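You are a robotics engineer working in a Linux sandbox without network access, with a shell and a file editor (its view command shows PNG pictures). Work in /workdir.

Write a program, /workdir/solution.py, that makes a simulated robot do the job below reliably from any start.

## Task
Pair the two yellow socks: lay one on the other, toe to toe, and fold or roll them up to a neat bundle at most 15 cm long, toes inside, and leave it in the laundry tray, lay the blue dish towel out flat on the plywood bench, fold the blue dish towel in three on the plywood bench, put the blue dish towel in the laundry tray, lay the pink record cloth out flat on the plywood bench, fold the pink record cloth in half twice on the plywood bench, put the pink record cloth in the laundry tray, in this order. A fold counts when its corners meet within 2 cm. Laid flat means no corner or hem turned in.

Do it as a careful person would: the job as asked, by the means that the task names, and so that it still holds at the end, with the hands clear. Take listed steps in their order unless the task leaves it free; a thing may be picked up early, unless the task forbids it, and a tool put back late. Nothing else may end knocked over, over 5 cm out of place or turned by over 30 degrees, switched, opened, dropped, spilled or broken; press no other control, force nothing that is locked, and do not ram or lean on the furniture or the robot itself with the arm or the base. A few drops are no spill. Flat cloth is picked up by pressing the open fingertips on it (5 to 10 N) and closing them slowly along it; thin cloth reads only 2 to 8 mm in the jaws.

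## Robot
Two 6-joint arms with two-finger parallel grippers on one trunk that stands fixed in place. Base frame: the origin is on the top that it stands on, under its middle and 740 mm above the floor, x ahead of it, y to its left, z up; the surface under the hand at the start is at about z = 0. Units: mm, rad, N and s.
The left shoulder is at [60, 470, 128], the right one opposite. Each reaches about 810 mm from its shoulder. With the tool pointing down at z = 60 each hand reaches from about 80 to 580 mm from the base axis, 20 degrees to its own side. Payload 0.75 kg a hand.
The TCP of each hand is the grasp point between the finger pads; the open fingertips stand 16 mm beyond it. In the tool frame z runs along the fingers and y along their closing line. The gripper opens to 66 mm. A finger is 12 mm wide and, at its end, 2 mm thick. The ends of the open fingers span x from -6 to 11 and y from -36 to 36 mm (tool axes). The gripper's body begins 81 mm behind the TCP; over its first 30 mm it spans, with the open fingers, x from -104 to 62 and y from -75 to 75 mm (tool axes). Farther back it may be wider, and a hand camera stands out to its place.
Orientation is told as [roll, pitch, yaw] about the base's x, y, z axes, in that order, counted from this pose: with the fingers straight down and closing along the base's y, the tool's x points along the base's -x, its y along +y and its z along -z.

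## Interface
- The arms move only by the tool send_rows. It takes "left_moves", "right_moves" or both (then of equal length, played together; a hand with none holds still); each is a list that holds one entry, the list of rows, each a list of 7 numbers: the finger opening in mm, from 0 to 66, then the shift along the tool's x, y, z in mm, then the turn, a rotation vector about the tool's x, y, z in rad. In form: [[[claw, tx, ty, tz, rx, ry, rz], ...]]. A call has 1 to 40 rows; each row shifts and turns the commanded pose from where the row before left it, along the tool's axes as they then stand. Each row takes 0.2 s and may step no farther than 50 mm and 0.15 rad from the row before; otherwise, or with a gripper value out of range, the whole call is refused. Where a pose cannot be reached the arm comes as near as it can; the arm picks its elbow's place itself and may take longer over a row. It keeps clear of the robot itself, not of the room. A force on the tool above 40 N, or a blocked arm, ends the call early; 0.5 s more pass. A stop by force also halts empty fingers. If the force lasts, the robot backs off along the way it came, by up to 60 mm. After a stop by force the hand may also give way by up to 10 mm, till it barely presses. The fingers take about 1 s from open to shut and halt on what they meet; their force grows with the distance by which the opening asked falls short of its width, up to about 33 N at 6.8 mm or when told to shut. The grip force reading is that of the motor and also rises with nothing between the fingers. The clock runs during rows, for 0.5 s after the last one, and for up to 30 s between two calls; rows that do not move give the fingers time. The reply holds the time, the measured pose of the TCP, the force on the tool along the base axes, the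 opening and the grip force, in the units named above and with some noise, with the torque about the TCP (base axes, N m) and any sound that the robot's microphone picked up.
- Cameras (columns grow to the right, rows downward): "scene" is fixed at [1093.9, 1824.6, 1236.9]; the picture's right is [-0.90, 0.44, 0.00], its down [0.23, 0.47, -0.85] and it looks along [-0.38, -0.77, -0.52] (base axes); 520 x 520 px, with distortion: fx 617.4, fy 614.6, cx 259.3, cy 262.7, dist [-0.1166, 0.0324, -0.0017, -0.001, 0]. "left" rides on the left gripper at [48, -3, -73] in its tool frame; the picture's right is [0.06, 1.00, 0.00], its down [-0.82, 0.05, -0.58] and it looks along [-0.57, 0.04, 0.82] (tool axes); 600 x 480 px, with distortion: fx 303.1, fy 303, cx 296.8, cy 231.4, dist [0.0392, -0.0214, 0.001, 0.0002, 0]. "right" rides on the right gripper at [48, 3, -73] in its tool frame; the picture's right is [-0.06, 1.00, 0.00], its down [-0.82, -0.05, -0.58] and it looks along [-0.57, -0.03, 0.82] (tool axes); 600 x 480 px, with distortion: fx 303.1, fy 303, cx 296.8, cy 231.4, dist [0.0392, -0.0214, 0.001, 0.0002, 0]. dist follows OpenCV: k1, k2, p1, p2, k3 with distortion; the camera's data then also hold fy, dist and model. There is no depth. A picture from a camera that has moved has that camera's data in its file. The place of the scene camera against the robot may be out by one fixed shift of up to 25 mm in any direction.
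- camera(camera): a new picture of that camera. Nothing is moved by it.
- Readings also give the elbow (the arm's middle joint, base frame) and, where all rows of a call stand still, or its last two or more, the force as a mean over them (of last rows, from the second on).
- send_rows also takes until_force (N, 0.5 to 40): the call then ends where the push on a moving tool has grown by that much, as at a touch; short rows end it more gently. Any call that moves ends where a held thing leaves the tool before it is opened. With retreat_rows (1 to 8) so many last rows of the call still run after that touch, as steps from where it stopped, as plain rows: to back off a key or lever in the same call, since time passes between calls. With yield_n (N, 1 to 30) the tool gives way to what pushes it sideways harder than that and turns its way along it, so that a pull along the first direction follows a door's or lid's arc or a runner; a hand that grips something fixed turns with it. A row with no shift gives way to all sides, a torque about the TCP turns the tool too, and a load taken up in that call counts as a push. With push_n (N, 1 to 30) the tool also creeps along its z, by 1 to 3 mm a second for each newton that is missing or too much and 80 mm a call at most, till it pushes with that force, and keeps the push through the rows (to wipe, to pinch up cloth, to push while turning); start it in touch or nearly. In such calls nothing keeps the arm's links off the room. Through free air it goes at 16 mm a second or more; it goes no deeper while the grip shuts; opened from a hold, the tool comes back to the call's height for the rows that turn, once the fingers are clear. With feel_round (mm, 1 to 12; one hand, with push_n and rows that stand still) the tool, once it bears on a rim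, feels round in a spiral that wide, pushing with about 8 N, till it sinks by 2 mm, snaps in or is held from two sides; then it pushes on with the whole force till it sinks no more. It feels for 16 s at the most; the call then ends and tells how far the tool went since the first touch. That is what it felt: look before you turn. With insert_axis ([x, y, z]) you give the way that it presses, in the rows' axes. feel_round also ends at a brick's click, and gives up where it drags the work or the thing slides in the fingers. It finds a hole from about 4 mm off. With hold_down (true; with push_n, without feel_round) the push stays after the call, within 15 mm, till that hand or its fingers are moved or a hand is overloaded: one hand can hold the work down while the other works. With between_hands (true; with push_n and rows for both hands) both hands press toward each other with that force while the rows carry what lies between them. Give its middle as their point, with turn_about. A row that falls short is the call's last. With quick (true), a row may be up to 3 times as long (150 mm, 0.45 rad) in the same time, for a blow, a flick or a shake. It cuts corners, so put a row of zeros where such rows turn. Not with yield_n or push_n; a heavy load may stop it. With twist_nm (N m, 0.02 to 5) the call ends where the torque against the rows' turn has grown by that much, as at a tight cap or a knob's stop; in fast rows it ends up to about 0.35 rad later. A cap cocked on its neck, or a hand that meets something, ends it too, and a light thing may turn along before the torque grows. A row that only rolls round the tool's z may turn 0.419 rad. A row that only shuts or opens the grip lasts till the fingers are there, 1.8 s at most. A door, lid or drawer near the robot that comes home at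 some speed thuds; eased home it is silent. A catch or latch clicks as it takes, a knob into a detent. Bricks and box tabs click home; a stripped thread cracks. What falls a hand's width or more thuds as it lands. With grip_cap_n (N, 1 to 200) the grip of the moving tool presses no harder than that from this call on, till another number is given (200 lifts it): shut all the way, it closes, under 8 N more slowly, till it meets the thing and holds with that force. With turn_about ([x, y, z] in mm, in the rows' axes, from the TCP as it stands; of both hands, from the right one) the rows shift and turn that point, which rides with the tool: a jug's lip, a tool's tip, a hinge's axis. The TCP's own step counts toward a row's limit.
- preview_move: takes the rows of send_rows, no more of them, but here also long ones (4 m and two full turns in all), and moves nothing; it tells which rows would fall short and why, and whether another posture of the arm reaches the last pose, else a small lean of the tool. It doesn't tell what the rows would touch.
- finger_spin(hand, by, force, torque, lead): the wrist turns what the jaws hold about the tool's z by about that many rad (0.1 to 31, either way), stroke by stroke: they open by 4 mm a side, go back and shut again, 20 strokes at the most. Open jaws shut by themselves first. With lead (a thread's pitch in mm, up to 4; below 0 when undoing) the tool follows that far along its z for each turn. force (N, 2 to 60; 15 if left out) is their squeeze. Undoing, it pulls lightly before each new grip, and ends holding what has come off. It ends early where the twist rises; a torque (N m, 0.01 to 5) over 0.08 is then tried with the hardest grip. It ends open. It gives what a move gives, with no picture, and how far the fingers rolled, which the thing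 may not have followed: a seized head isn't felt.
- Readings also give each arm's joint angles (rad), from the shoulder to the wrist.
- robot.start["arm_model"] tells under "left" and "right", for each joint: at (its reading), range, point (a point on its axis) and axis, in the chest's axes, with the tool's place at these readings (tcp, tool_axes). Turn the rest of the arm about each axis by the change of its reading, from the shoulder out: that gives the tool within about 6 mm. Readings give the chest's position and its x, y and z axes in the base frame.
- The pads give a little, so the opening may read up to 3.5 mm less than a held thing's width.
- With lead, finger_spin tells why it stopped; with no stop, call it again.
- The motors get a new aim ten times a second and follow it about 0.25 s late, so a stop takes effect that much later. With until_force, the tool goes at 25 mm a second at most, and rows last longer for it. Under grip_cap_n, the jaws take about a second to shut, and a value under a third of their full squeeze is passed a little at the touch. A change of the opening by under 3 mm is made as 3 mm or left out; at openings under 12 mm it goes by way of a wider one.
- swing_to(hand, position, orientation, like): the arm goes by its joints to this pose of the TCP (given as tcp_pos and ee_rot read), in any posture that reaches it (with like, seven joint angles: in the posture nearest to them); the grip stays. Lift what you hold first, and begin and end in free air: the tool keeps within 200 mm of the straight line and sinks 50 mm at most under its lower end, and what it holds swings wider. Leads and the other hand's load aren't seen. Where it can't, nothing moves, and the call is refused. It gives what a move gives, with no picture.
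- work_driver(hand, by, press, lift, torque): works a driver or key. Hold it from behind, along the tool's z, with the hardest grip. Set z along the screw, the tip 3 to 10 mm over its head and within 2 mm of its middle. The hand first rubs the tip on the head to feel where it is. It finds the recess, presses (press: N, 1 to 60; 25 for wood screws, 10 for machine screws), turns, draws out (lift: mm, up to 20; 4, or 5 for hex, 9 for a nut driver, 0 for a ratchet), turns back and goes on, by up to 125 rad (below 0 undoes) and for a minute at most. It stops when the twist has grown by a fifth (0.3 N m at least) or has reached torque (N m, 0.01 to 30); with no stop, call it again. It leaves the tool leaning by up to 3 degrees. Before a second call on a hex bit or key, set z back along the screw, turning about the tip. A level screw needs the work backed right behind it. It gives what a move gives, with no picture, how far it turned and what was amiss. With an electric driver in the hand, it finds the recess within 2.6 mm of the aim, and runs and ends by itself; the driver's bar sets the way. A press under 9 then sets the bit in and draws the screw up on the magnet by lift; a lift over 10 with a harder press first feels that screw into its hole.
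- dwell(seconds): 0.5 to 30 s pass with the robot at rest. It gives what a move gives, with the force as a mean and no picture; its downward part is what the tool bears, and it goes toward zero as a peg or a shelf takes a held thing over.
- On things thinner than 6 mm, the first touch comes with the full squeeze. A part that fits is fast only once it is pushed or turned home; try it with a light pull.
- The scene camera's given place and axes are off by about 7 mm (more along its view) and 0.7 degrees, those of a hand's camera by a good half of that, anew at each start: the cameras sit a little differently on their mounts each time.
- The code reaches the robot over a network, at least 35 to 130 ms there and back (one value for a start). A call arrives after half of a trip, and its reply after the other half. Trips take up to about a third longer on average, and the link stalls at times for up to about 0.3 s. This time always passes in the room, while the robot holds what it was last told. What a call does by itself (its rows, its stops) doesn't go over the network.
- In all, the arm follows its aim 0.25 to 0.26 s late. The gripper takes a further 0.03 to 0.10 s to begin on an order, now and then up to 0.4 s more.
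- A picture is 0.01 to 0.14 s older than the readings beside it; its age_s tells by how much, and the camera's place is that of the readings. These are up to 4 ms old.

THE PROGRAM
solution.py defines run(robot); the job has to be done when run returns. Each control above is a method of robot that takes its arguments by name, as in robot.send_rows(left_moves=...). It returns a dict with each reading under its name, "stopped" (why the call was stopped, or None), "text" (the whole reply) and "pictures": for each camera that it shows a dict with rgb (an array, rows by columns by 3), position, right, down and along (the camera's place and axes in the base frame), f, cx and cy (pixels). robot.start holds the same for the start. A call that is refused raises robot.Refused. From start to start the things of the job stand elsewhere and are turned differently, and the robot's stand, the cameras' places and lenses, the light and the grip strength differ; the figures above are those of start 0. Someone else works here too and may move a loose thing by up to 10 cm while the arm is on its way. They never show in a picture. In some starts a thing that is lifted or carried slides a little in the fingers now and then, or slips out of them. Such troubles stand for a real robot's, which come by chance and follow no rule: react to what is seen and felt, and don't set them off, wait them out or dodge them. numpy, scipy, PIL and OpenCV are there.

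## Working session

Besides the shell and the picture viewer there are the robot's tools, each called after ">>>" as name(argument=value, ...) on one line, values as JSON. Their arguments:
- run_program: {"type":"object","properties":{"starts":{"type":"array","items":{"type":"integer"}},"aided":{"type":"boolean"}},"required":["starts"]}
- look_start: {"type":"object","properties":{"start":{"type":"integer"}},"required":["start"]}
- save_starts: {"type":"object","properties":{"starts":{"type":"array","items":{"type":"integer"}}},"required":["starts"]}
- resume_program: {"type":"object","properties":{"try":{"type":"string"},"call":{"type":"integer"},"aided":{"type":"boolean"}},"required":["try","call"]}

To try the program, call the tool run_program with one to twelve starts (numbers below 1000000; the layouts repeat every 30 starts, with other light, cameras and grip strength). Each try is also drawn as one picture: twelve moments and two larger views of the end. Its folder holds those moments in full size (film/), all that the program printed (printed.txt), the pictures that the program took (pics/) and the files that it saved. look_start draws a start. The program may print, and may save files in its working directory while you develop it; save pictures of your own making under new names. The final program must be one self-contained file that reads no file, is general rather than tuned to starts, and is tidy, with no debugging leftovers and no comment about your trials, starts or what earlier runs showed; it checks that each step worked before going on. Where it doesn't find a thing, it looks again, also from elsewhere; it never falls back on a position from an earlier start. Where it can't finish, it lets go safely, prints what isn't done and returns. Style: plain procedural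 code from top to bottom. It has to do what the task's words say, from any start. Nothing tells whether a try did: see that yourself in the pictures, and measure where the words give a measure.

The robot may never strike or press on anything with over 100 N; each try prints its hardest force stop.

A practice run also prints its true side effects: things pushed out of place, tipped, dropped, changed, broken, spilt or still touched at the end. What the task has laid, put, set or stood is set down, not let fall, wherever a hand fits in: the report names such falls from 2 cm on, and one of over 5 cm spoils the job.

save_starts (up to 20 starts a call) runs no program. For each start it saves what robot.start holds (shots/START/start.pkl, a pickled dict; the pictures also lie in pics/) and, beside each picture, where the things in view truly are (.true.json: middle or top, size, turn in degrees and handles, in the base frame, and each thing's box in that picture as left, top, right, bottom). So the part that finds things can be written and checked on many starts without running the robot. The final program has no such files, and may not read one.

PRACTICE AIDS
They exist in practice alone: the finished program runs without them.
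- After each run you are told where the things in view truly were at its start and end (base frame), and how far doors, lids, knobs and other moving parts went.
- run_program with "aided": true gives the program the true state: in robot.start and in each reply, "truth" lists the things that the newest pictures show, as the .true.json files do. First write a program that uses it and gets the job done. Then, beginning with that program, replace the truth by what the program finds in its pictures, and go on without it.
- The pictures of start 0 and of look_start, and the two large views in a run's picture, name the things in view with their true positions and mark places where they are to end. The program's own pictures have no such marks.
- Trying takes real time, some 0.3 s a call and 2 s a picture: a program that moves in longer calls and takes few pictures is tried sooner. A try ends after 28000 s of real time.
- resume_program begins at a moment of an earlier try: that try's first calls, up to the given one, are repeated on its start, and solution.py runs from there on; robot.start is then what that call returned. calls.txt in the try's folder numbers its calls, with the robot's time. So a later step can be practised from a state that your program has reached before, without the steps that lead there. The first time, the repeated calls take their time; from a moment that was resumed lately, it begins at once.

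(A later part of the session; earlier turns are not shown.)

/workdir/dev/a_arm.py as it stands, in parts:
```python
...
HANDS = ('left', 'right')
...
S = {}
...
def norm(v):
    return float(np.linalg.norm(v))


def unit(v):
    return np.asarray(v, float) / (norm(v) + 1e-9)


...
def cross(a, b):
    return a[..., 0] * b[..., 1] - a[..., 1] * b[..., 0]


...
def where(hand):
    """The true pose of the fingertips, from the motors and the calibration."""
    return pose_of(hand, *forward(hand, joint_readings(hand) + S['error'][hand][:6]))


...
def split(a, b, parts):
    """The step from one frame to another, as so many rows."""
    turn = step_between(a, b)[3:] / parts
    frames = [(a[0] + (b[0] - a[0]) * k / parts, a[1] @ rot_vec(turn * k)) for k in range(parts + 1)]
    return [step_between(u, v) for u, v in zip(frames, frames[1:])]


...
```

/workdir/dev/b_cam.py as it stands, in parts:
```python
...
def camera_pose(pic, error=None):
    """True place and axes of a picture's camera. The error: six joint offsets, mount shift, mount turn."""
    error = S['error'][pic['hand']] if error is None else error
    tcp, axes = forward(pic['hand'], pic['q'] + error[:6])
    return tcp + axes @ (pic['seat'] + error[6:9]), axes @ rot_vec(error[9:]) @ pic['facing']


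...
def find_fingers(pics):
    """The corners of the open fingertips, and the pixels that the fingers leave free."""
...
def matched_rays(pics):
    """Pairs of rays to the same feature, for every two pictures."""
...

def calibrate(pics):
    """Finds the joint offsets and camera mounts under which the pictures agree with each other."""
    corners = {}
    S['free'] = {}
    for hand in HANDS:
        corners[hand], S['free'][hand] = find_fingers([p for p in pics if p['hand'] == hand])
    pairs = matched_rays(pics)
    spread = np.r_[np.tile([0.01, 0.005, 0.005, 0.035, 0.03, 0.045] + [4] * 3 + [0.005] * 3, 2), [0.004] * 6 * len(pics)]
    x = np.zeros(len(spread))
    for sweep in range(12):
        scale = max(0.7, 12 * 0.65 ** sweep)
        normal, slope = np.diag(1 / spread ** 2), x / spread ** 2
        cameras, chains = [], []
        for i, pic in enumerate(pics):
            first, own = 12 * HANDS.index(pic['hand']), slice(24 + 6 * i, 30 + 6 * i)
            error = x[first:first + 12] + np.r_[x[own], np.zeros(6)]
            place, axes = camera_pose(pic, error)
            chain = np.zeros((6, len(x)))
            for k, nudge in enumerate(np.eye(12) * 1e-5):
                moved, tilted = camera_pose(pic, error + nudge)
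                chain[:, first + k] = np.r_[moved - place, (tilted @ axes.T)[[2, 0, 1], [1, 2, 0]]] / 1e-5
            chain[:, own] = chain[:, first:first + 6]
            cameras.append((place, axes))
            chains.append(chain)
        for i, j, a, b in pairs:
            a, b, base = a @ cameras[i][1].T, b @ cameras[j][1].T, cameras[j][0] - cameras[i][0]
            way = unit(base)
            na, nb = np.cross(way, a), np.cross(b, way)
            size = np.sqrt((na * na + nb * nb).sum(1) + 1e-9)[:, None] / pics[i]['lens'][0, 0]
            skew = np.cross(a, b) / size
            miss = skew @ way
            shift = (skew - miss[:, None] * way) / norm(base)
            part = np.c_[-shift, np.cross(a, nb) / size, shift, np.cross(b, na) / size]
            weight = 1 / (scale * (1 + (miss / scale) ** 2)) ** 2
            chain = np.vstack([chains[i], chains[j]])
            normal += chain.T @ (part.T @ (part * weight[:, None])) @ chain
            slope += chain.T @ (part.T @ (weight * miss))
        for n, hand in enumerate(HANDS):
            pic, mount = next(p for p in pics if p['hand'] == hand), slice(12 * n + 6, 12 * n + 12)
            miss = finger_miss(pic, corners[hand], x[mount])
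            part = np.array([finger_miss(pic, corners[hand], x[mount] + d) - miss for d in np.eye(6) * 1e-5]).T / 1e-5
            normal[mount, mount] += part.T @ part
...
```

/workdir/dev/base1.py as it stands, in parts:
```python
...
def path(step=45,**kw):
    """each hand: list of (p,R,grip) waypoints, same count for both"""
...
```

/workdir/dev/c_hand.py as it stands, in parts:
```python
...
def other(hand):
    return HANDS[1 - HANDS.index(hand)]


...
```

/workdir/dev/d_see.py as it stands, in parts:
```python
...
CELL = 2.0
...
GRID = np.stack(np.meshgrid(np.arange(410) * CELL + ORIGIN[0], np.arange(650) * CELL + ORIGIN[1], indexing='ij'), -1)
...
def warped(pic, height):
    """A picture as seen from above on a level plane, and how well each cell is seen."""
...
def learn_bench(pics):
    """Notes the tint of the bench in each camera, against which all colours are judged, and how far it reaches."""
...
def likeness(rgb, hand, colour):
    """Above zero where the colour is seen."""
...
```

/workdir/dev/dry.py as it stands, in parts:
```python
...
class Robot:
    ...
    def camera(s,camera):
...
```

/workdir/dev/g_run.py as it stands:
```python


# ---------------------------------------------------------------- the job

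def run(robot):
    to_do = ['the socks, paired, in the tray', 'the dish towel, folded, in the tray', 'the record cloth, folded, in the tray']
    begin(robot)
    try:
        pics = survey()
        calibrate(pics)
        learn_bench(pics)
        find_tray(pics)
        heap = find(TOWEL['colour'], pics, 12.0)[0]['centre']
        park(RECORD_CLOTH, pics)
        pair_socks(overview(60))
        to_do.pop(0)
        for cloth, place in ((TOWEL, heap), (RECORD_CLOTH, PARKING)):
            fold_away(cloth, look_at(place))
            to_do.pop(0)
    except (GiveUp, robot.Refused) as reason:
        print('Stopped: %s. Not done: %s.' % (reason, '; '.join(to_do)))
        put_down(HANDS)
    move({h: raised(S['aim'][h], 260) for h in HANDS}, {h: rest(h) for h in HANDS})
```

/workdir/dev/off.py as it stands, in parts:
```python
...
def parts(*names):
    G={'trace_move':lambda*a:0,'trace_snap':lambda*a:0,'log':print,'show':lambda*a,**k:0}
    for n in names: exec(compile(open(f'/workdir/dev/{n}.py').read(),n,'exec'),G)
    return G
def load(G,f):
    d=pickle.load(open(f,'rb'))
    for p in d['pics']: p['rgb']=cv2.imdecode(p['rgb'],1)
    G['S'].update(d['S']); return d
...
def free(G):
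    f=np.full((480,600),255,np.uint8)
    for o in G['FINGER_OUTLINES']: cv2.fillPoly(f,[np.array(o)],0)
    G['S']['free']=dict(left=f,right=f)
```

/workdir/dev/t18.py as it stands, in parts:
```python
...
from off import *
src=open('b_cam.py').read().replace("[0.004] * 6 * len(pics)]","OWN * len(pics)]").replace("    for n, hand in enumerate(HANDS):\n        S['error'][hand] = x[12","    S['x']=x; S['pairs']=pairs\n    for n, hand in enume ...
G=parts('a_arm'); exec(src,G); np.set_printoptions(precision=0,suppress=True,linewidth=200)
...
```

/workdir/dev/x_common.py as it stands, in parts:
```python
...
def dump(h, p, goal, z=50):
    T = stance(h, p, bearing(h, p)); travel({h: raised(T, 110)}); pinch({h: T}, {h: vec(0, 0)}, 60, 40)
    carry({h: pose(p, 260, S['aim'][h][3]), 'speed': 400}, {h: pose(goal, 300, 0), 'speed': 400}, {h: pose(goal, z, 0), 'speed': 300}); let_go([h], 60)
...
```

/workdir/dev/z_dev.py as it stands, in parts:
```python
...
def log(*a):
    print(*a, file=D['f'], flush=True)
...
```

View /workdir/pics/v.png

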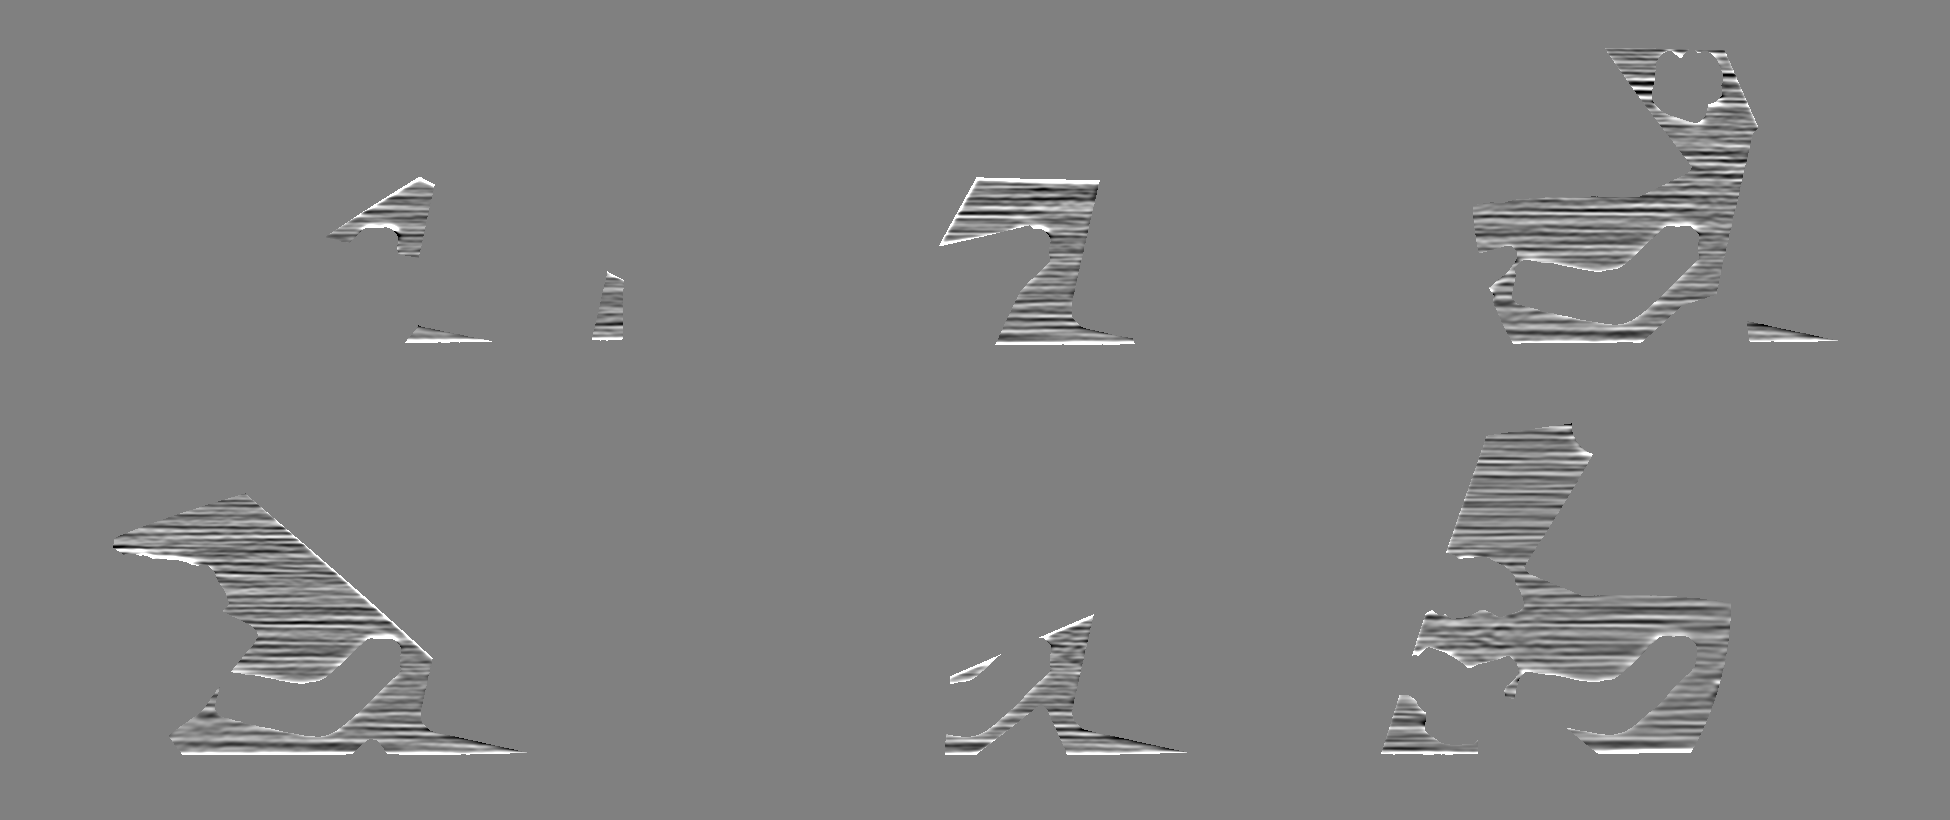

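```bash
cd /workdir/dev; mkdir -p old3; cp a_arm.py b_cam.py c_hand.py d_see.py e_cloth.py f_sock.py g_run.py old3/; python - <<'EOF'
s=open('b_cam.py').read()
s=s.replace('''def calibrate(pics):
    """Finds the joint offsets and camera mounts under which the pictures agree with each other."""
    corners = {}
    S['free'] = {}
    for hand in HANDS:
        corners[hand], S['free'][hand] = find_fingers([p for p in pics if p['hand'] == hand])
    pairs = matched_rays(pics)
    spread''','''def grain_of(pic):
    """The grain of the bench in a picture: its brightness along x, in strips 4 cm wide; nought where it is not seen."""
    rgb, weight = warped(pic, 0.0)
    wood = (likeness(cv2.GaussianBlur(rgb, (0, 0), 1.5), pic['hand'], 'wood') > 0) & (weight > 0.003) & S['bench']
    wood = ndimage.binary_erosion(wood, iterations=5)[:, :640].reshape(-1, 32, 20).all(-1)
    grey = np.log(rgb.sum(-1))[:, :640].reshape(-1, 32, 20).mean(-1)
    return (ndimage.gaussian_filter1d(grey, 0.8, axis=0) - ndimage.gaussian_filter1d(grey, 3, axis=0)) * wood


def matched_grain(pics):
    """Pairs of rays to the same line of the bench's grain, for every two pictures."""
    def sums(values):
        return ndimage.uniform_filter1d(values, 51, axis=-2)[..., 25::25, :]
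    grains, cameras = [grain_of(p) for p in pics], [camera_pose(p) for p in pics]
    pairs = []
    for i, a in enumerate(grains):
        for j in range(i):
            b = np.array([np.roll(grains[j], -shift, 0) for shift in range(-9, 10)])
            both = 1.0 * (a * b != 0)
            fit = sums(a * b) / np.sqrt(sums(a * a * both) * sums(b * b * both) + 1e-18) * (sums(both) > 0.6)
            best = fit[1:-1].argmax(0) + 1
            rival = np.where(np.abs(np.arange(19)[:, None, None] - best) > 2, fit, 0).max(0)
            row, strip = np.nonzero(fit.max(0) > np.maximum(0.7, rival + 0.15))
            if len(row):
                before, peak, after = (fit[best[row, strip] + k, row, strip] for k in (-1, 0, 1))
                shift = CELL * (best[row, strip] - 9 + (after - before) / (4 * peak - 2 * before - 2 * after))
                seen = np.c_[GRID[25 + 25 * row, 10 + 20 * strip], 0 * shift]
                pairs.append((i, j, (seen - cameras[i][0]) @ cameras[i][1],
                              (seen + np.outer(shift, [1, 0, 0]) - cameras[j][0]) @ cameras[j][1]))
    return pairs


def feature_miss(a, b, base):
    """By how many pixels rays miss each other, and how that changes with the shift and turn of both cameras."""
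    way = unit(base)
    na, nb = np.cross(way, a), np.cross(b, way)
    size = np.sqrt((na * na + nb * nb).sum(1) + 1e-9)[:, None] / 300
    skew = np.cross(a, b) / size
    miss = skew @ way
    shift = (skew - miss[:, None] * way) / norm(base)
    return miss, np.c_[-shift, np.cross(a, nb) / size, shift, np.cross(b, na) / size]


def landing(place, way):
    """The x at which rays meet the bench, and how that changes with the shift and turn of their camera."""
    way = way * -place[2] / way[:, 2:]
    shift = [1, 0, 0] - np.outer(way[:, 0] / way[:, 2], [0, 0, 1])
    return place[0] + way[:, 0], np.c_[shift, np.cross(way, shift)]


def calibrate(pics):
    """Finds the joint offsets and camera mounts under which the pictures agree with each other and with the bench."""
    corners = {}
    S['free'] = {}
    for hand in HANDS:
        corners[hand], S['free'][hand] = find_fingers([p for p in pics if p['hand'] == hand])
    features = matched_rays(pics)
    adjust(pics, corners, features, [])
    learn_bench(pics)
    for attempt in range(2):
        adjust(pics, corners, features, matched_grain(pics))


def adjust(pics, corners, features, grain):
    """A robust least-squares fit of the errors of both arms; each picture may differ a little from them."""
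    S['n'] = sum(len(g[2]) for g in grain)  #DEV
    spread''')
a=s.index("        for i, j, a, b in pairs:\n            a, b, base"); b=s.index("            weight = 1 / (scale")
s=s[:a]+'''        for n, (i, j, a, b) in enumerate(features + grain):
            a, b = a @ cameras[i][1].T, b @ cameras[j][1].T
            if n < len(features):
                miss, part = feature_miss(a, b, cameras[j][0] - cameras[i][0])
            else:
                first, second = landing(cameras[i][0], a), landing(cameras[j][0], b)
                miss, part = first[0] - second[0], np.c_[first[1], -second[1]]
'''+s[b:]
open('b_cam2.py','w').write(s)
EOF
cat > t21.py <<'EOF'
"""score calibrations by the corners of flat cloths"""
import sys,time; sys.path.insert(0,'/workdir/dev')
from off import *
np.set_printoptions(precision=0,suppress=True,linewidth=200)
O=pickle.load(open('/tmp/shapes.pkl','rb')); runs={}
for o in O:
    if o['open']>0.88 and '/022_' in o['file']: runs.setdefault(o['file'].split('/')[-2],[]).append({k:o[k] for k in ('file','colour','corners')})
del O
G=parts('a_arm','b_cam2','d_see'); free(G); G['where']=lambda h:0
exec(os.environ.get('PRE',''))
def score(os_):
    R=[[],[],[],[]]; keepS=dict(G['S'])
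    for o in os_[:6]:
        pics=load(G,o['file'])['pics']; G['S'].update(keepS)
        box=G['box_of'](G['patches'](pics,o['colour'],2.0)[0],np.array([1.,0])).reshape(4,2)
        full=np.array([277,402,277,402]) if o['colour']=='blue' else np.full(4,259)
        c=o['corners']; ok=np.abs(np.linalg.norm(np.roll(c,-1,0)[:,:2]-c[:,:2],axis=1)-full)<6; good=(ok|np.roll(ok,1))&(c[:,2]<6)
        for k in range(4):
            j=np.linalg.norm(box-c[k,:2],axis=1).argmin()
            if good[k] and np.linalg.norm(box[j]-c[k,:2])<30: R[j].append(box[j]-c[k,:2])
    E=[np.median(e,0) for e in R if e]; return E,' '.join(f"{str(np.median(e,0)):12s}" if e else '   -        ' for e in R)
tot={}
for run,os_ in sorted(runs.items()):
    d=load(G,sorted(glob.glob(f'/workdir/runs/{run}/v*.pkl'))[0]); pics=d['pics']; S0=dict(G['S']); S0['error']=dict(S0['error'])
    for name in sys.argv[1:]:
        G['S'].update(S0); G['S']['error']=dict(S0['error']); t=time.time(); G['S']['n']=0
        if name=='grain': G['calibrate'](pics)
        if name=='more':
            extra=load(G,os_[0]['file'])['pics'][:2]; G['S'].update(S0); G['S']['error']=dict(S0['error']); G['calibrate'](pics+extra)
        t=time.time()-t; E,txt=score(os_); tot.setdefault(name,[]).extend(E); e=G['S']['error']
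        print(run[4:],f"{name:6s}",txt,G['S']['n'],f'{t:.0f}s',e['left'][:6]*1e3,e['right'][:6]*1e3,flush=True)
print({k:np.sqrt((np.array(v)**2).mean(0)).round(1).tolist() for k,v in tot.items()})
EOF
time python t21.py old grain more
```

```text
start13 old    [ 2. -6.]    [ 4. -2.]    [11. -3.]       -         0 0s [ 10.   2.  -3. -28.  -5. -13.] [ 28.  -1.   1. -71. -59.  39.]
start13 grain  [ 3. -6.]    [5. 1.]      [10. -2.]       -         921 4s [ 18.   3.   0. -28.  -9.   2.] [ 32.   1.   2. -71. -60.  46.]
start13 more   [-11.  -4.]  [5. 1.]      [10. -0.]       -         1098 5s [ 19.   2.   1. -29.  -7.   5.] [ 32.   1.   3. -69. -61.  47.]
start15 old       -         [ 5. -3.]    [ 4. -8.]    [ 7. -0.]    0 0s [ -2.  -1.  -1. -10.  -7. -15.] [-2. -1. -2.  2. -3. 26.]
start15 grain     -         [ 2. -2.]    [  2. -10.]  [ 6. -1.]    926 4s [  0.   2.   1. -13.  -9. -14.] [ 0.  1. -3.  1.  1. 28.]
start15 more      -         [ 2. -1.]    [  2. -10.]  [ 5. -1.]    1040 5s [  0.   2.   1. -14.  -9. -13.] [-0.  0. -2. -0.  1. 28.]
start16 old       -         [ 7. -1.]    [ -7. -10.]     -         0 0s [-19.  -6.  -2.  45. -30.  11.] [-27.   0.  -3.  66.  52.   2.]
start16 grain     -         [ 4. -1.]    [ -4. -15.]     -         821 4s [-33.   1.   2.  53. -36.   9.] [-41.  -4.  -1.  73.  56.   1.]
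start16 more      -         [ 4. -1.]    [ -5. -15.]     -         1002 5s [-33.   1.   2.  54. -35.   9.] [-43.  -3.  -2.  75.  58.  -0.]
start18 old    [-1.  4.]    [-1. -0.]       -         [-1.  7.]    0 0s [ 2. -4. -1. 24. 21. 21.] [ 3.  1. -5.  0. -7.  4.]
start18 grain  [-0.  4.]    [-1.  1.]       -         [-1.  6.]    639 4s [ 2. -3. -0. 22. 19. 22.] [ 4.  1. -5. -1. -7.  5.]
start18 more   [0. 4.]      [-1.  0.]       -         [-1.  5.]    780 5s [ 3. -3. -0. 22. 19. 23.] [ 4.  0. -6. -2. -6.  4.]
start19 old    [-8. -2.]       -         [ 1. -1.]    [-2.  4.]    0 0s [ 13.  -2.  -0. -11.  49.  13.] [ 14.  -1.  -0. -16.   6.  37.]
start19 grain  [-7. -4.]       -         [ 4. -4.]    [-3.  2.]    588 4s [ 15.  -2.   1. -15.  45.  12.] [ 14.   1.  -2. -21.   9.  37.]
start19 more   [-7. -4.]       -         [ 5. -4.]    [-3.  2.]    755 5s [ 15.  -2.   1. -16.  45.  12.] [ 14.   1.  -1. -22.   8.  37.]
start2 old    [4. 2.]      [ 1. -4.]    [2. 5.]      [12. -3.]    0 0s [  8.  -1.   1. -29.  -4.  23.] [-18.   0.  -5.  27.  -4.  25.]
start2 grain  [3. 2.]      [ 3. -2.]    [1. 5.]      [11. -1.]    820 4s [ 11.  -1.   1. -27.  -1.  29.] [-17.  -0. -10.  28.   1.  30.]
start2 more   [5. 0.]      [ 3. -2.]    [5. 5.]      [8. 0.]      958 4s [ 12.  -0.   2. -26.   1.  31.] [-16.   0. -10.  27.  -1.  29.]
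start21 old       -            -         [ 1. -3.]    [ 1. -5.]    0 0s [  2.  -0.  -0. -32. -17.  13.] [-7. -0. -2. 18. 15. -4.]
start21 grain     -            -         [ 0. -3.]    [ 1. -5.]    1065 4s [  7.  -3.  -3. -36.  -8.  12.] [-11.   0.   2.  21.  15.  -6.]
start21 more      -            -         [ 0. -3.]    [ 1. -4.]    1150 5s [  6.  -3.  -2. -38. -10.  11.] [-11.   0.   2.  21.  14.  -6.]
start22 old    [ 0. -6.]       -         [-10.  -0.]  [-3. 10.]    0 0s [-19.  -2.  -1.  87.  30. -40.] [-3.  4.  0. 35. 24.  5.]
start22 grain  [-1. -6.]       -         [-7. -0.]    [-4.  9.]    519 4s [-31.   0.  -2.  95.  23. -50.] [-9. -1. -2. 36. 28.  3.]
start22 more   [-1. -4.]       -         [-8.  1.]    [-1.  8.]    622 5s [-32.  -0.  -2.  96.  21. -50.] [-9. -2. -1. 37. 28.  5.]
start25 old       -         [1. 9.]      [13. -8.]       -         0 0s [ -3.   2.  -1. -18. -24.  25.] [  2.  -2.   3. -19. -10.  10.]
start25 grain     -         [-1.  9.]    [14. -8.]       -         822 4s [ -1.   1.  -4. -19. -21.  26.] [  3.  -1.   6. -20. -16.  12.]
start25 more      -         [-1.  9.]    [14. -6.]       -         991 4s [ -0.   1.  -4. -20. -21.  26.] [  4.  -0.   7. -19. -18.  13.]
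start26 old       -            -            -            -         0 0s [-14.  -1.   1.  56.  -9. -81.] [  6.   2.   1. -19.   6. -21.]
start26 grain     -            -            -            -         838 4s [-16.  -3.  -1.  56.  -9. -83.] [  3.   2.   1. -20.   4. -26.]
start26 more      -            -            -            -         955 4s [-15.  -5.   0.  52. -11. -83.] [  4.   2.  -0. -20.   9. -23.]
start9 old    [-1. -3.]    [2. 0.]      [  3. -17.]  [  9. -11.]  0 0s [  -8.   -1.    2.   -2.  -37. -101.] [-30.  -1.  -1.  38.  24. -23.]
start9 grain  [-1. -4.]    [ 0. -1.]    [  2. -16.]  [  6. -11.]  1105 4s [ -12.    0.    1.   -2.  -35. -108.] [-31.  -1.   2.  41.  23. -28.]
start9 more   [-1. -2.]    [ 0. -1.]    [  2. -14.]  [  6. -11.]  1289 4s [ -13.   -0.   -0.   -3.  -34. -110.] [-30.   1.   2.  42.  22. -24.]
{'old': [5.7, 6.2], 'grain': [5.0, 6.4], 'more': [5.4, 5.9]}
real	1m57.682s
user	2m10.802s
sys	0m4.077s
```

```bash
cd /workdir/dev; sed -i 's/np.tile(\[0.01, 0.005, 0.005, 0.035, 0.03, 0.045\]/np.tile(PRIOR/; s/\[0.004\] \* 6 \* len(pics)/OWN * len(pics)/' b_cam2.py; cat > t21.py <<'EOF'
"""score calibrations by clean corners of cloths"""
import sys,time; sys.path.insert(0,'/workdir/dev')
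from off import *
np.set_printoptions(precision=0,suppress=True,linewidth=200)
G=parts('a_arm','b_cam2','d_see'); free(G); G['where']=lambda h:0
if not os.path.exists('/tmp/marks.pkl'):
    O=pickle.load(open('/tmp/shapes.pkl','rb')); M={}
    for o in O:
        if '/022_' not in o['file']: continue
        pics=load(G,o['file'])['pics']; tops=None
        for c in G['corners_of'](o['shape']):
            k=np.linalg.norm(o['corners'][:,:2]-c['at'],axis=1).argmin(); t=o['corners'][k]
            if c['flaw']>2 or t[2]>3 or np.linalg.norm(t[:2]-c['at'])>16: continue
            for p in pics:
                if G['warped'](p,2.)[1][G['cell_of'](c['at'])]<0.02: continue
                s=G['patches']([p],o['colour'],2.0)
                for e in (G['corners_of'](s[0]) if s else []):
                    if np.linalg.norm(e['at']-c['at'])<12 and e['flaw']<2:
                        place,axes=G['camera_pose'](p); ray=(np.r_[e['at'],2]-place)@axes
                        M.setdefault(o['file'].split('/')[-2],[]).append(({k:v for k,v in p.items() if k!='rgb'},ray,t))
    pickle.dump(M,open('/tmp/marks.pkl','wb')); del O
M=pickle.load(open('/tmp/marks.pkl','rb')); tot={}
V=dict(old=None,loose=([.03,.005,.005,.035,.03,.045],[.004]*6,0),grain=([.01,.005,.005,.035,.03,.045],[.004]*6,1),both=([.03,.005,.005,.04,.035,.05],[.004]*6,1),both2=([.03,.005,.005,.04,.035,.05],[.002]*6,1))
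mg=G['matched_grain']
for run,marks in sorted(M.items()):
    d=load(G,sorted(glob.glob(f'/workdir/runs/{run}/v*.pkl'))[0]); pics=d['pics']; S0=dict(G['S']); S0['error']=dict(S0['error'])
    fl=pickle.load(open(sorted(glob.glob(f'/workdir/runs/{run}/v*.pkl'))[-1],'rb'))['S']['floor']
    for name in sys.argv[1:]:
        G['S'].update(S0); G['S']['error']=dict(S0['error'])
        if V[name]: G['PRIOR'],G['OWN'],g=V[name]; G['matched_grain']=mg if g else lambda p:[]; G['calibrate'](pics)
        E={'left':[],'right':[]}
        for p,ray,t in marks:
            place,axes=G['camera_pose'](p); w=axes@ray; E[p['hand']].append((place+w*(t[2]-place[2])/w[2]-t)[:2])
        A=np.array(E['left']+E['right']); tot.setdefault(name,[]).append(np.r_[(A**2).mean(0),A.var(0)]); e=G['S']['error']
        print(run[4:],f"{name:6s}",*[f"{h[0]}{len(v)} {np.mean(v,0)}±{np.std(v,0)}" for h,v in E.items() if v],e['left'][:6]*1e3,e['right'][:6]*1e3,flush=True)
print({k:np.sqrt(np.mean(v,0)).round(1).tolist() for k,v in tot.items()})
EOF
time python t21.py old loose both both2
```

```text
start10 old    l5 [-1. -1.]±[2. 3.] r7 [-2.  9.]±[4. 3.] [  1.  -2.  -1.   9.  23. -19.] [-8.  0. -2. 49.  5. 30.]
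start10 loose  l5 [-2. -1.]±[2. 2.] r7 [-2.  8.]±[4. 3.] [  1.  -2.  -2.   8.  24. -19.] [-11.  -0.  -3.  49.   8.  28.]
start10 both   l5 [-1.  2.]±[2. 2.] r7 [-4.  5.]±[3. 3.] [ -1.   3.  -0.  14.  21. -15.] [-19.  -3.  -7.  52.  18.  26.]
start10 both2  l5 [-3.  1.]±[2. 2.] r7 [-4.  4.]±[3. 2.] [ -2.   3.  -1.  14.  23. -13.] [-18.  -5.  -5.  49.  17.  27.]
start13 old    l4 [10. -8.]±[1. 2.] r4 [ 7. -1.]±[2. 4.] [ 10.   2.  -3. -28.  -5. -13.] [ 28.  -1.   1. -71. -59.  39.]
start13 loose  l4 [10. -7.]±[1. 3.] r4 [6. 0.]±[2. 4.] [ 10.   1.  -2. -28.  -6. -11.] [ 32.  -2.   1. -73. -59.  43.]
start13 both   l4 [11. -6.]±[0. 4.] r4 [7. 1.]±[2. 3.] [ 19.   3.   0. -29.  -9.   3.] [ 35.   0.   3. -72. -61.  48.]
start13 both2  l4 [ 8. -4.]±[3. 4.] r4 [6. 3.]±[2. 2.] [ 20.  -0.  -0. -26.   2.  12.] [ 35.   0.   3. -68. -60.  51.]
start15 old    l9 [ 4. -6.]±[2. 5.] r7 [3. 3.]±[1. 2.] [ -2.  -1.  -1. -10.  -7. -15.] [-2. -1. -2.  2. -3. 26.]
start15 loose  l9 [ 4. -6.]±[2. 5.] r7 [4. 2.]±[1. 2.] [ -1.  -0.  -1. -10.  -8. -15.] [-4. -1. -2.  2. -4. 23.]
start15 both   l9 [ 3. -6.]±[2. 5.] r7 [1. 1.]±[1. 1.] [  1.   2.   0. -14.  -9. -13.] [-0.  1. -3.  0.  1. 27.]
start15 both2  l9 [ 2. -6.]±[2. 5.] r7 [2. 1.]±[1. 1.] [  0.   2.  -1. -12.  -6. -13.] [-0.  1. -3.  0. -0. 26.]
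start16 old    l6 [ 4. -3.]±[1. 3.] r4 [-3. -3.]±[1. 1.] [-19.  -6.  -2.  45. -30.  11.] [-27.   0.  -3.  66.  52.   2.]
start16 loose  l6 [-0. -5.]±[1. 3.] r4 [ 0. -7.]±[1. 1.] [-26.  -5.  -3.  46. -27.   7.] [-36.   1.  -3.  65.  55.   0.]
start16 both   l6 [ 1. -3.]±[2. 1.] r4 [-1. -7.]±[2. 1.] [-37.   1.   1.  55. -36.   5.] [-46.  -4.  -1.  74.  58.  -2.]
start16 both2  l6 [ 0. -4.]±[2. 1.] r4 [-1. -6.]±[2. 1.] [-39.   3.  -2.  56. -34.   5.] [-46.  -3.  -3.  76.  59.  -1.]
start18 old    l21 [1. 2.]±[3. 4.] r7 [-0.  9.]±[3. 4.] [ 2. -4. -1. 24. 21. 21.] [ 3.  1. -5.  0. -7.  4.]
start18 loose  l21 [1. 2.]±[3. 4.] r7 [-0.  9.]±[3. 4.] [ 2. -4. -1. 24. 21. 21.] [ 4.  1. -5.  0. -8.  4.]
start18 both   l21 [1. 1.]±[3. 4.] r7 [-0.  9.]±[3. 4.] [ 3. -3. -0. 22. 19. 23.] [ 4.  1. -5. -1. -7.  5.]
start18 both2  l21 [1. 1.]±[3. 4.] r7 [1. 7.]±[3. 5.] [ 2. -4. -1. 23. 19. 21.] [ 5.  1. -6. -6. -9.  4.]
start19 old    l25 [-4.  2.]±[5. 3.] r8 [-6.  4.]±[4. 4.] [ 13.  -2.  -0. -11.  49.  13.] [ 14.  -1.  -0. -16.   6.  37.]
start19 loose  l25 [-4.  2.]±[5. 3.] r8 [-6.  4.]±[4. 4.] [ 15.  -3.  -1. -12.  49.  15.] [ 13.  -1.  -2. -17.   7.  37.]
start19 both   l25 [-3. -0.]±[5. 3.] r8 [-5.  1.]±[3. 4.] [ 16.  -2.   0. -15.  46.  13.] [ 14.   3.  -3. -23.  10.  37.]
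start19 both2  l25 [-3. -0.]±[5. 3.] r8 [-4.  1.]±[4. 4.] [ 17.  -2.   0. -15.  46.  13.] [ 13.   3.  -4. -23.   8.  35.]
start2 old    l13 [ 2. -8.]±[7. 2.] r10 [-0.  7.]±[5. 3.] [  8.  -1.   1. -29.  -4.  23.] [-18.   0.  -5.  27.  -4.  25.]
start2 loose  l13 [ 3. -7.]±[7. 2.] r10 [0. 7.]±[5. 3.] [ 12.  -0.   1. -30.  -3.  26.] [-21.   0.  -5.  28.  -3.  24.]
start2 both   l13 [ 1. -6.]±[7. 2.] r10 [-1.  7.]±[5. 3.] [ 13.  -1.   1. -28.  -1.  31.] [-18.  -0. -10.  29.   2.  29.]
start2 both2  l13 [-1. -4.]±[7. 2.] r10 [-1.  6.]±[5. 3.] [ 12.  -1.   1. -28.   5.  32.] [-14.   0. -11.  26.  -1.  29.]
start21 old    l7 [ 1. -9.]±[1. 2.] r11 [-0.  3.]±[2. 6.] [  2.  -0.  -0. -32. -17.  13.] [-7. -0. -2. 18. 15. -4.]
start21 loose  l7 [ 1. -8.]±[1. 3.] r11 [1. 1.]±[2. 6.] [  4.  -0.  -1. -32. -16.  15.] [-10.   0.  -2.  18.  15.  -5.]
start21 both   l7 [ 0. -6.]±[1. 3.] r11 [-1.  1.]±[2. 5.] [  7.  -3.  -3. -37.  -8.  13.] [-12.   0.   1.  21.  15.  -6.]
start21 both2  l7 [ 1. -6.]±[1. 3.] r11 [-1.  1.]±[2. 5.] [  8.  -3.  -4. -36.  -8.  12.] [-13.   0.   1.  21.  16.  -6.]
start22 old    l14 [-7.  5.]±[6. 5.] r8 [-4. -1.]±[4. 5.] [-19.  -2.  -1.  87.  30. -40.] [-3.  4.  0. 35. 24.  5.]
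start22 loose  l14 [-7.  2.]±[6. 5.] r8 [-3. -1.]±[4. 5.] [-27.  -1.  -1.  87.  24. -49.] [-1.  4.  1. 32. 23.  6.]
start22 both   l14 [-7.  3.]±[5. 5.] r8 [-3.  0.]±[4. 5.] [-36.   0.  -2.  96.  23. -56.] [-8. -2. -1. 37. 28.  4.]
start22 both2  l14 [-5.  3.]±[5. 5.] r8 [-3. -0.]±[4. 5.] [-34.   1.  -3.  95.  21. -54.] [-10.  -1.  -1.  38.  28.   3.]
start25 old    l4 [ 5. -1.]±[0. 1.] r8 [ 2. -4.]±[3. 2.] [ -3.   2.  -1. -18. -24.  25.] [  2.  -2.   3. -19. -10.  10.]
start25 loose  l4 [ 4. -1.]±[0. 1.] r8 [ 2. -4.]±[3. 2.] [ -4.   2.  -1. -17. -24.  24.] [  2.  -2.   3. -19. -10.  10.]
start25 both   l4 [ 4. -1.]±[0. 1.] r8 [ 5. -4.]±[3. 2.] [ -1.   1.  -3. -19. -21.  25.] [  3.  -1.   6. -20. -16.  12.]
start25 both2  l4 [ 4. -1.]±[0. 1.] r8 [ 4. -2.]±[3. 2.] [ -1.   2.  -4. -19. -21.  26.] [  2.  -0.   7. -17. -16.  13.]
start26 old    l5 [1. 5.]±[8. 1.] r3 [-5. -1.]±[8. 2.] [-14.  -1.   1.  56.  -9. -81.] [  6.   2.   1. -19.   6. -21.]
start26 loose  l5 [-1.  4.]±[8. 1.] r3 [-7. -0.]±[9. 1.] [-18.  -1.   1.  56. -10. -84.] [ 10.   3.   2. -18.   6. -18.]
start26 both   l5 [0. 4.]±[8. 1.] r3 [-3. -2.]±[8. 3.] [-19.  -3.  -0.  57. -10. -85.] [  3.   2.   2. -20.   4. -26.]
start26 both2  l5 [0. 3.]±[8. 1.] r3 [-3. -1.]±[8. 2.] [-19.  -2.  -1.  56. -11. -86.] [  2.   3.   3. -19.   4. -26.]
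start9 old    l8 [ 5. -3.]±[1. 3.] r9 [ 4. -1.]±[2. 5.] [  -8.   -1.    2.   -2.  -37. -101.] [-30.  -1.  -1.  38.  24. -23.]
start9 loose  l8 [ 6. -3.]±[1. 3.] r9 [ 4. -2.]±[2. 6.] [  -8.   -0.    1.   -2.  -37. -102.] [-34.  -0.  -1.  39.  24. -26.]
start9 both   l8 [ 3. -5.]±[1. 3.] r9 [ 3. -2.]±[2. 5.] [ -12.    1.   -0.   -2.  -35. -108.] [-33.  -1.   2.  41.  23. -28.]
start9 both2  l8 [ 2. -6.]±[1. 3.] r9 [ 2. -3.]±[2. 6.] [ -13.    1.   -1.   -3.  -33. -108.] [-33.  -1.   3.  40.  24. -27.]
{'old': [5.7, 5.9, 4.3, 5.1], 'loose': [5.7, 5.7, 4.1, 4.8], 'both': [5.6, 5.3, 4.1, 4.5], 'both2': [5.1, 4.9, 4.0, 4.2]}
real	2m15.244s
user	2m33.770s
sys	0m4.501s
```

```bash
cd /workdir/dev; sed -i 's/^V=dict(old=None,/V=dict(old=None,loose2=([.03,.005,.005,.04,.035,.05],[.002]*6,0),both3=([.03,.005,.005,.04,.035,.05],[.001]*6,1),both4=([.03,.015,.015,.04,.035,.05],[.002]*6,1),/' t21.py; time python t21.py loose2 both3 both4 | tail -1; python mos.py blue 3 box=130,-200,640,200 022_start2:60 022_start26:69
```

```text
{'loose2': [5.3, 5.3, 4.0, 4.5], 'both3': [5.0, 4.7, 4.0, 4.0], 'both4': [5.0, 5.0, 4.0, 4.2]}
real	2m12.598s
user	2m28.664s
sys	0m7.878s
```

View /workdir/pics/v.png

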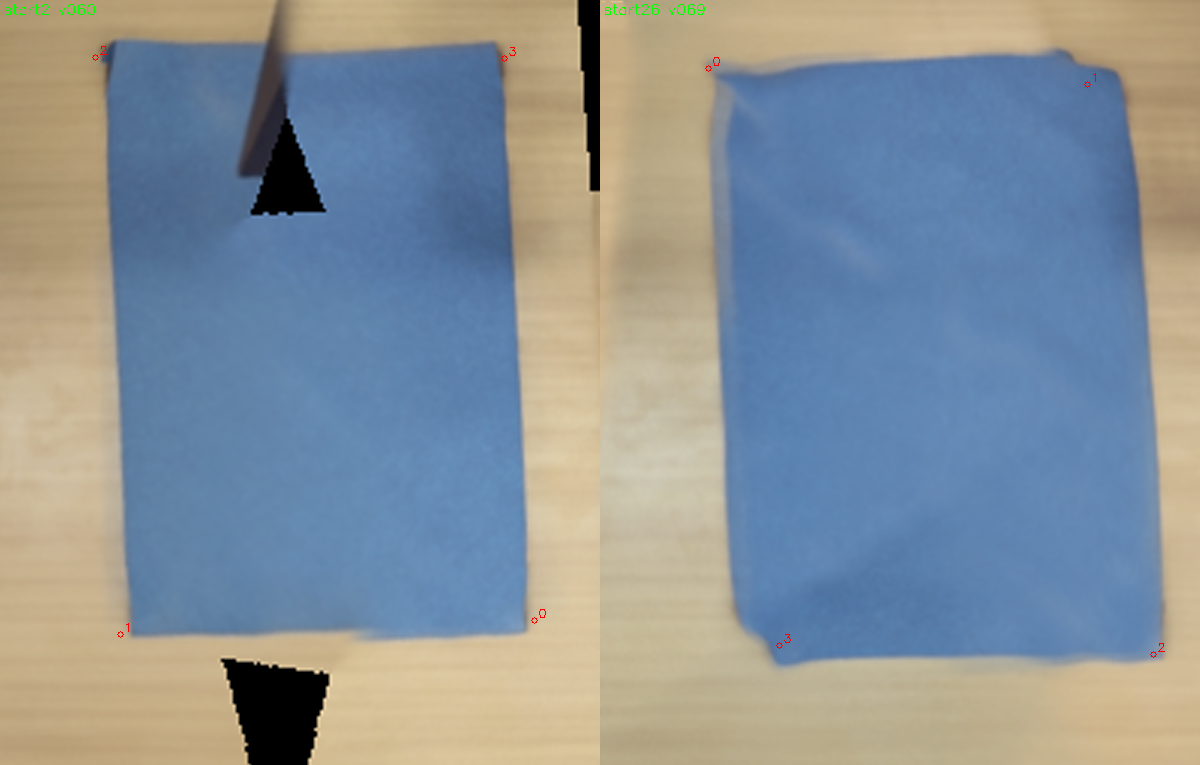

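```bash
cd /workdir/dev; python - <<'EOF'
s=open('t21.py').read()
s=s.replace("V=dict(old=None,","V=dict(old=None,more=([.03,.005,.005,.04,.035,.05],[.0012]*6,2),more0=([.03,.005,.005,.04,.035,.05],[.0012]*6,-1),")
s=s.replace("        if V[name]: G['PRIOR'],G['OWN'],g=V[name]; G['matched_grain']=mg if g else lambda p:[]; G['calibrate'](pics)",
"""        if V[name]:
            G['PRIOR'],G['OWN'],g=V[name]; G['matched_grain']=mg if g>0 else lambda p:[]; extra=[]
            if g in (2,-1):
                n=[int(l.split()[6]) for l in open(f'/workdir/runs/{run}/log.txt') if l.startswith('RES flatten')][2]
                extra=load(G,sorted(glob.glob(f'/workdir/runs/{run}/v*.pkl'))[n-1])['pics'][:2]; G['S'].update(S0); G['S']['error']=dict(S0['error'])
            G['calibrate'](pics+extra)""")
open('t21.py','w').write(s)
EOF
python t21.py more more0 | cut -c1-90
```

```text
start10 more   l5 [-4.  0.]±[2. 2.] r7 [-4.  2.]±[3. 2.] [ -3.   4.  -1.  12.  24. -11.] [
start10 more0  l5 [-3.  1.]±[2. 2.] r7 [-2.  5.]±[3. 2.] [  1.  -3.  -2.  10.  29. -17.] [
start13 more   l4 [ 7. -6.]±[3. 3.] r4 [5. 4.]±[2. 1.] [ 19.   1.   0. -27.   4.  17.] [ 3
start13 more0  l4 [ 5. -5.]±[4. 3.] r4 [5. 2.]±[2. 2.] [ 18.   0.  -0. -27.   6.   8.] [ 3
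start15 more   l9 [ 1. -6.]±[2. 5.] r7 [2. 1.]±[1. 1.] [ -0.   3.  -1. -11.  -7. -11.] [-1
start15 more0  l9 [ 0. -6.]±[2. 5.] r7 [2. 1.]±[1. 1.] [ -2.   2.  -2. -11.  -5. -11.] [-1
start16 more   l6 [ 0. -5.]±[2. 1.] r4 [-1. -5.]±[1. 1.] [-40.   5.  -5.  56. -33.   5.] [
start16 more0  l6 [-1. -5.]±[1. 2.] r4 [-1. -5.]±[1. 1.] [-34.  -5.  -5.  52. -25.   1.] [
start18 more   l21 [-1.  0.]±[3. 4.] r7 [2. 6.]±[2. 5.] [ 0. -5. -2. 23. 23. 18.] [  8.  -
start18 more0  l21 [ 1. -1.]±[3. 4.] r7 [2. 7.]±[3. 6.] [-2. -7. -3. 25. 20. 18.] [  7.  -
start19 more   l25 [-4. -0.]±[5. 3.] r8 [-3.  0.]±[4. 4.] [ 17.  -3.   1. -15.  46.  13.] 
start19 more0  l25 [-5. -1.]±[5. 3.] r8 [-5.  1.]±[4. 4.] [ 14.  -0.   1. -15.  47.  14.] 
start2 more   l13 [-3. -4.]±[7. 2.] r10 [-1.  4.]±[5. 2.] [ 10.   1.   0. -27.   8.  36.] 
start2 more0  l13 [-3. -4.]±[7. 2.] r10 [1. 4.]±[4. 2.] [ 12.   0.   1. -30.   6.  31.] [ 
start21 more   l7 [ 1. -6.]±[1. 3.] r11 [-0.  1.]±[2. 5.] [  8.  -4.  -4. -36.  -7.  11.] 
start21 more0  l7 [ 1. -9.]±[1. 3.] r11 [0. 1.]±[2. 5.] [  3.  -1.  -2. -34. -15.  14.] [-
start22 more   l14 [-5.  2.]±[5. 5.] r8 [-3.  0.]±[4. 5.] [-34.   1.  -2.  94.  20. -55.] 
start22 more0  l14 [-5.  3.]±[5. 5.] r8 [-4.  1.]±[4. 5.] [-26.  -1.   1.  88.  21. -50.] 
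start25 more   l4 [ 5. -2.]±[0. 1.] r8 [ 5. -1.]±[3. 2.] [  0.   3.  -5. -19. -22.  26.] [
start25 more0  l4 [ 4. -1.]±[0. 1.] r8 [ 3. -2.]±[3. 2.] [ -1.   5.  -1. -20. -25.  28.] [
start26 more   l5 [1. 1.]±[8. 1.] r3 [-4.  1.]±[8. 2.] [-19.  -4.   0.  55. -12. -86.] [  
start26 more0  l5 [-0.  1.]±[8. 1.] r3 [-4. -1.]±[8. 2.] [-20.  -1.   1.  53. -14. -87.] [
start9 more   l8 [ 1. -7.]±[1. 3.] r9 [ 2. -3.]±[2. 6.] [ -14.    3.   -3.   -4.  -33. -10
start9 more0  l8 [ 4. -5.]±[1. 3.] r9 [ 6. -5.]±[2. 6.] [  -8.   -0.    4.   -5.  -39. -10
{'more': [5.0, 4.7, 4.0, 4.0], 'more0': [5.2, 5.0, 4.1, 4.3]}
```

```bash
cd /workdir/runs; for r in 014 015 016 018 019 020 021; do echo == $r; grep -h -E "RES (\{|size|unstroked|strok|after|before)" ${r}_start*/log.txt | sed 's/sides.*view/view/' | cut -c1-210 | head -8; done; grep -n -A22 "^def stroke" ../dev/old2/c_hand.py | head -40
```

```text
== 014
RES before 0 view 4 t 157.4 [[165, -158, 1], [172, 105, 1], [561, 143, 1], [564, -122, 21]] open 0.98 top 21.0
RES before 1 view 9 t 181.3 [[572, -128, 12], [561, 146, 19], [188, 154, 1], [195, -123, 1]] open 0.97 top 19.0
RES before 2 view 14 t 205.3 [[170, -132, 1], [164, 147, 1], [571, 149, 17], [569, -122, 17]] open 0.99 top 18.0
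RES before 3 view 19 t 229.6 [[619, -134, 10], [610, 139, 19], [246, 151, 1], [246, -127, 1]] open 0.94 top 19.0
== 015
== 016
RES stroked [147. 339.] view 9 t 98.2 [[324, -191, 9], [456, -46, 1], [345, 147, 2], [290, 105, 8]] open 1.0 top 14.0 [[332, -198, 18], [431, -33, 5], [332, 143, 14], [316, 80, 14]] open 0.84 top 26.0
== 018
RES {'peek': 'pink', 'look': 0, 'lax': 1, 'carry': 'end', 'corner': 0, 'short': 40, 'over': 10, 'tilt': 0.6, 'ramp': 0.35, 'pin': 20, 'open2': 56, 'tilt2': 0.1, 'last': 2}
RES size [133.34 269.58] fill 0.97 view 7 t 196.5 [[205, 160, 10], [222, -88, 7], [222, -100, 1], [199, 155, 1]] open 0.51 top 15.0
RES size [141.75 208.43] fill 0.80 view 11 t 222.9 [[240, -83, 7], [228, -92, 8], [227, -104, 1], [194, 72, 1]] open 0.35 top 34.0
== 019
RES {'peek': 'pink', 'look': 0, 'lax': 1, 'carry': 'end', 'corner': 0, 'short': 40, 'over': 10, 'tilt': 0.6, 'ramp': 0.35, 'pin': 20, 'open2': 56, 'tilt2': 0.1, 'last': 2}
RES size [132.77 270.1 ] fill 0.98 view 7 t 288.4 [[205, 167, 18], [218, -76, 18], [209, -92, 1], [186, 166, 1]] open 0.51 top 18.0
RES size [148.81 201.8 ] fill 0.77 view 19 t 345.6 [[254, -47, 3], [223, -45, 19], [213, -64, 1], [177, 108, 1]] open 0.35 top 29.0
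== 020
RES {'peek': 0, 'look': 0, 'lax': 1, 'carry': 'end', 'corner': 52, 'short': 40, 'over': 10, 'tilt': 0.6, 'ramp': 0, 'pin': 15, 'open2': 52, 'tilt2': 0, 'more': 0, 'rows': 8, 'nostroke': 1}
RES size [131.91 270.77] fill 0.98 view 7 t 187.1 [[200, 167, 5], [223, -87, 8], [225, -101, 1], [191, 151, 1]] open 0.51 top 15.0
== 021
RES {'peek': 0, 'look': 1, 'lax': 1, 'carry': 'end', 'corner': 52, 'short': 40, 'over': 10, 'tilt': 0.6, 'ramp': 0.35, 'tilt2': 0.035, 'near': 0, 'deep': 48}
RES unstroked view 7 t 187.2 [[203, 169, 7], [224, -84, 8], [222, -100, 1], [193, 151, 1]] open 0.51 top 16.0
RES size [133.13 271.31] fill 0.98 view 10 t 197.3 [[204, 167, 6], [226, -84, 5], [226, -102, 1], [195, 150, 1]] open 0.51 top 15.0
RES unstroked view 14 t 212.8 [[240, -107, 10], [226, -88, 2], [226, -103, 1], [223, -80, 15]] open 0.27 top 28.0
RES size [135.44 136.87] fill 0.97 view 17 t 222.9 [[242, -103, 9], [227, -85, 2], [228, -100, 1], [224, -76, 14]] open 0.27 top 28.0
RES size [136.19 147.4 ] fill 0.84 view 23 t 249.1 [[568, 288, 16], [569, 304, 6], [548, 294, 5], [543, 321, 12]] open 0.25 top 47.0
241:def stroke(grips, top=0):
242-    """Pins cloth with one finger and opens the other outward over it, which lays a curled hem or corner down."""
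243-    grips = {h: off_rim(grip) for h, grip in grips.items() if off_rim(grip) and distance(h, grip[0]) < REACH}
244-    if not grips:
245-        return
246-    ramp = TUNE['ramp']
247-    pins = {h: tilted(p, (-0.05 - ramp) * grips[h][1]) for h, p in stances(grips).items()}
248-    travel({h: raised(p, top + 60) for h, p in pins.items()}, 4)
249-    press(pins, top + 22)
250-    if TUNE['peek']: peek('pin', list(pins)[:1])  #DEV
251-    ends = {h: tilted(shifted(S['aim'][h], -31 * grips[h][1]), ramp * grips[h][1]) for h in pins}
252-    if TUNE['peek']:  #DEV
253-        move({**{h: (S['aim'][h] + p) / 2 for h, p in ends.items()}, 'grip': dict.fromkeys(pins, 35), 'rows': 4}); peek('half', list(pins)[:1])  #DEV
254-        move({**ends, 'grip': dict.fromkeys(pins, OPEN), 'rows': 4}); peek('swept', list(pins)[:1])  #DEV
255-    move({**ends, 'grip': dict.fromkeys(pins, OPEN), 'rows': 7}, {'rows': 1},
256-         {**{h: raised(p, top + 60) for h, p in ends.items()}, 'speed': 150})
257-    if TUNE['peek']: peek('up', list(pins)[:1])  #DEV
258-
259-
260-# ---------------------------------------------------------------- carrying and letting go
261-
262-def carry(*legs):
263-    """Moves with cloth in the hands; returns False as soon as a hand has lost it or cannot go on."""
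```

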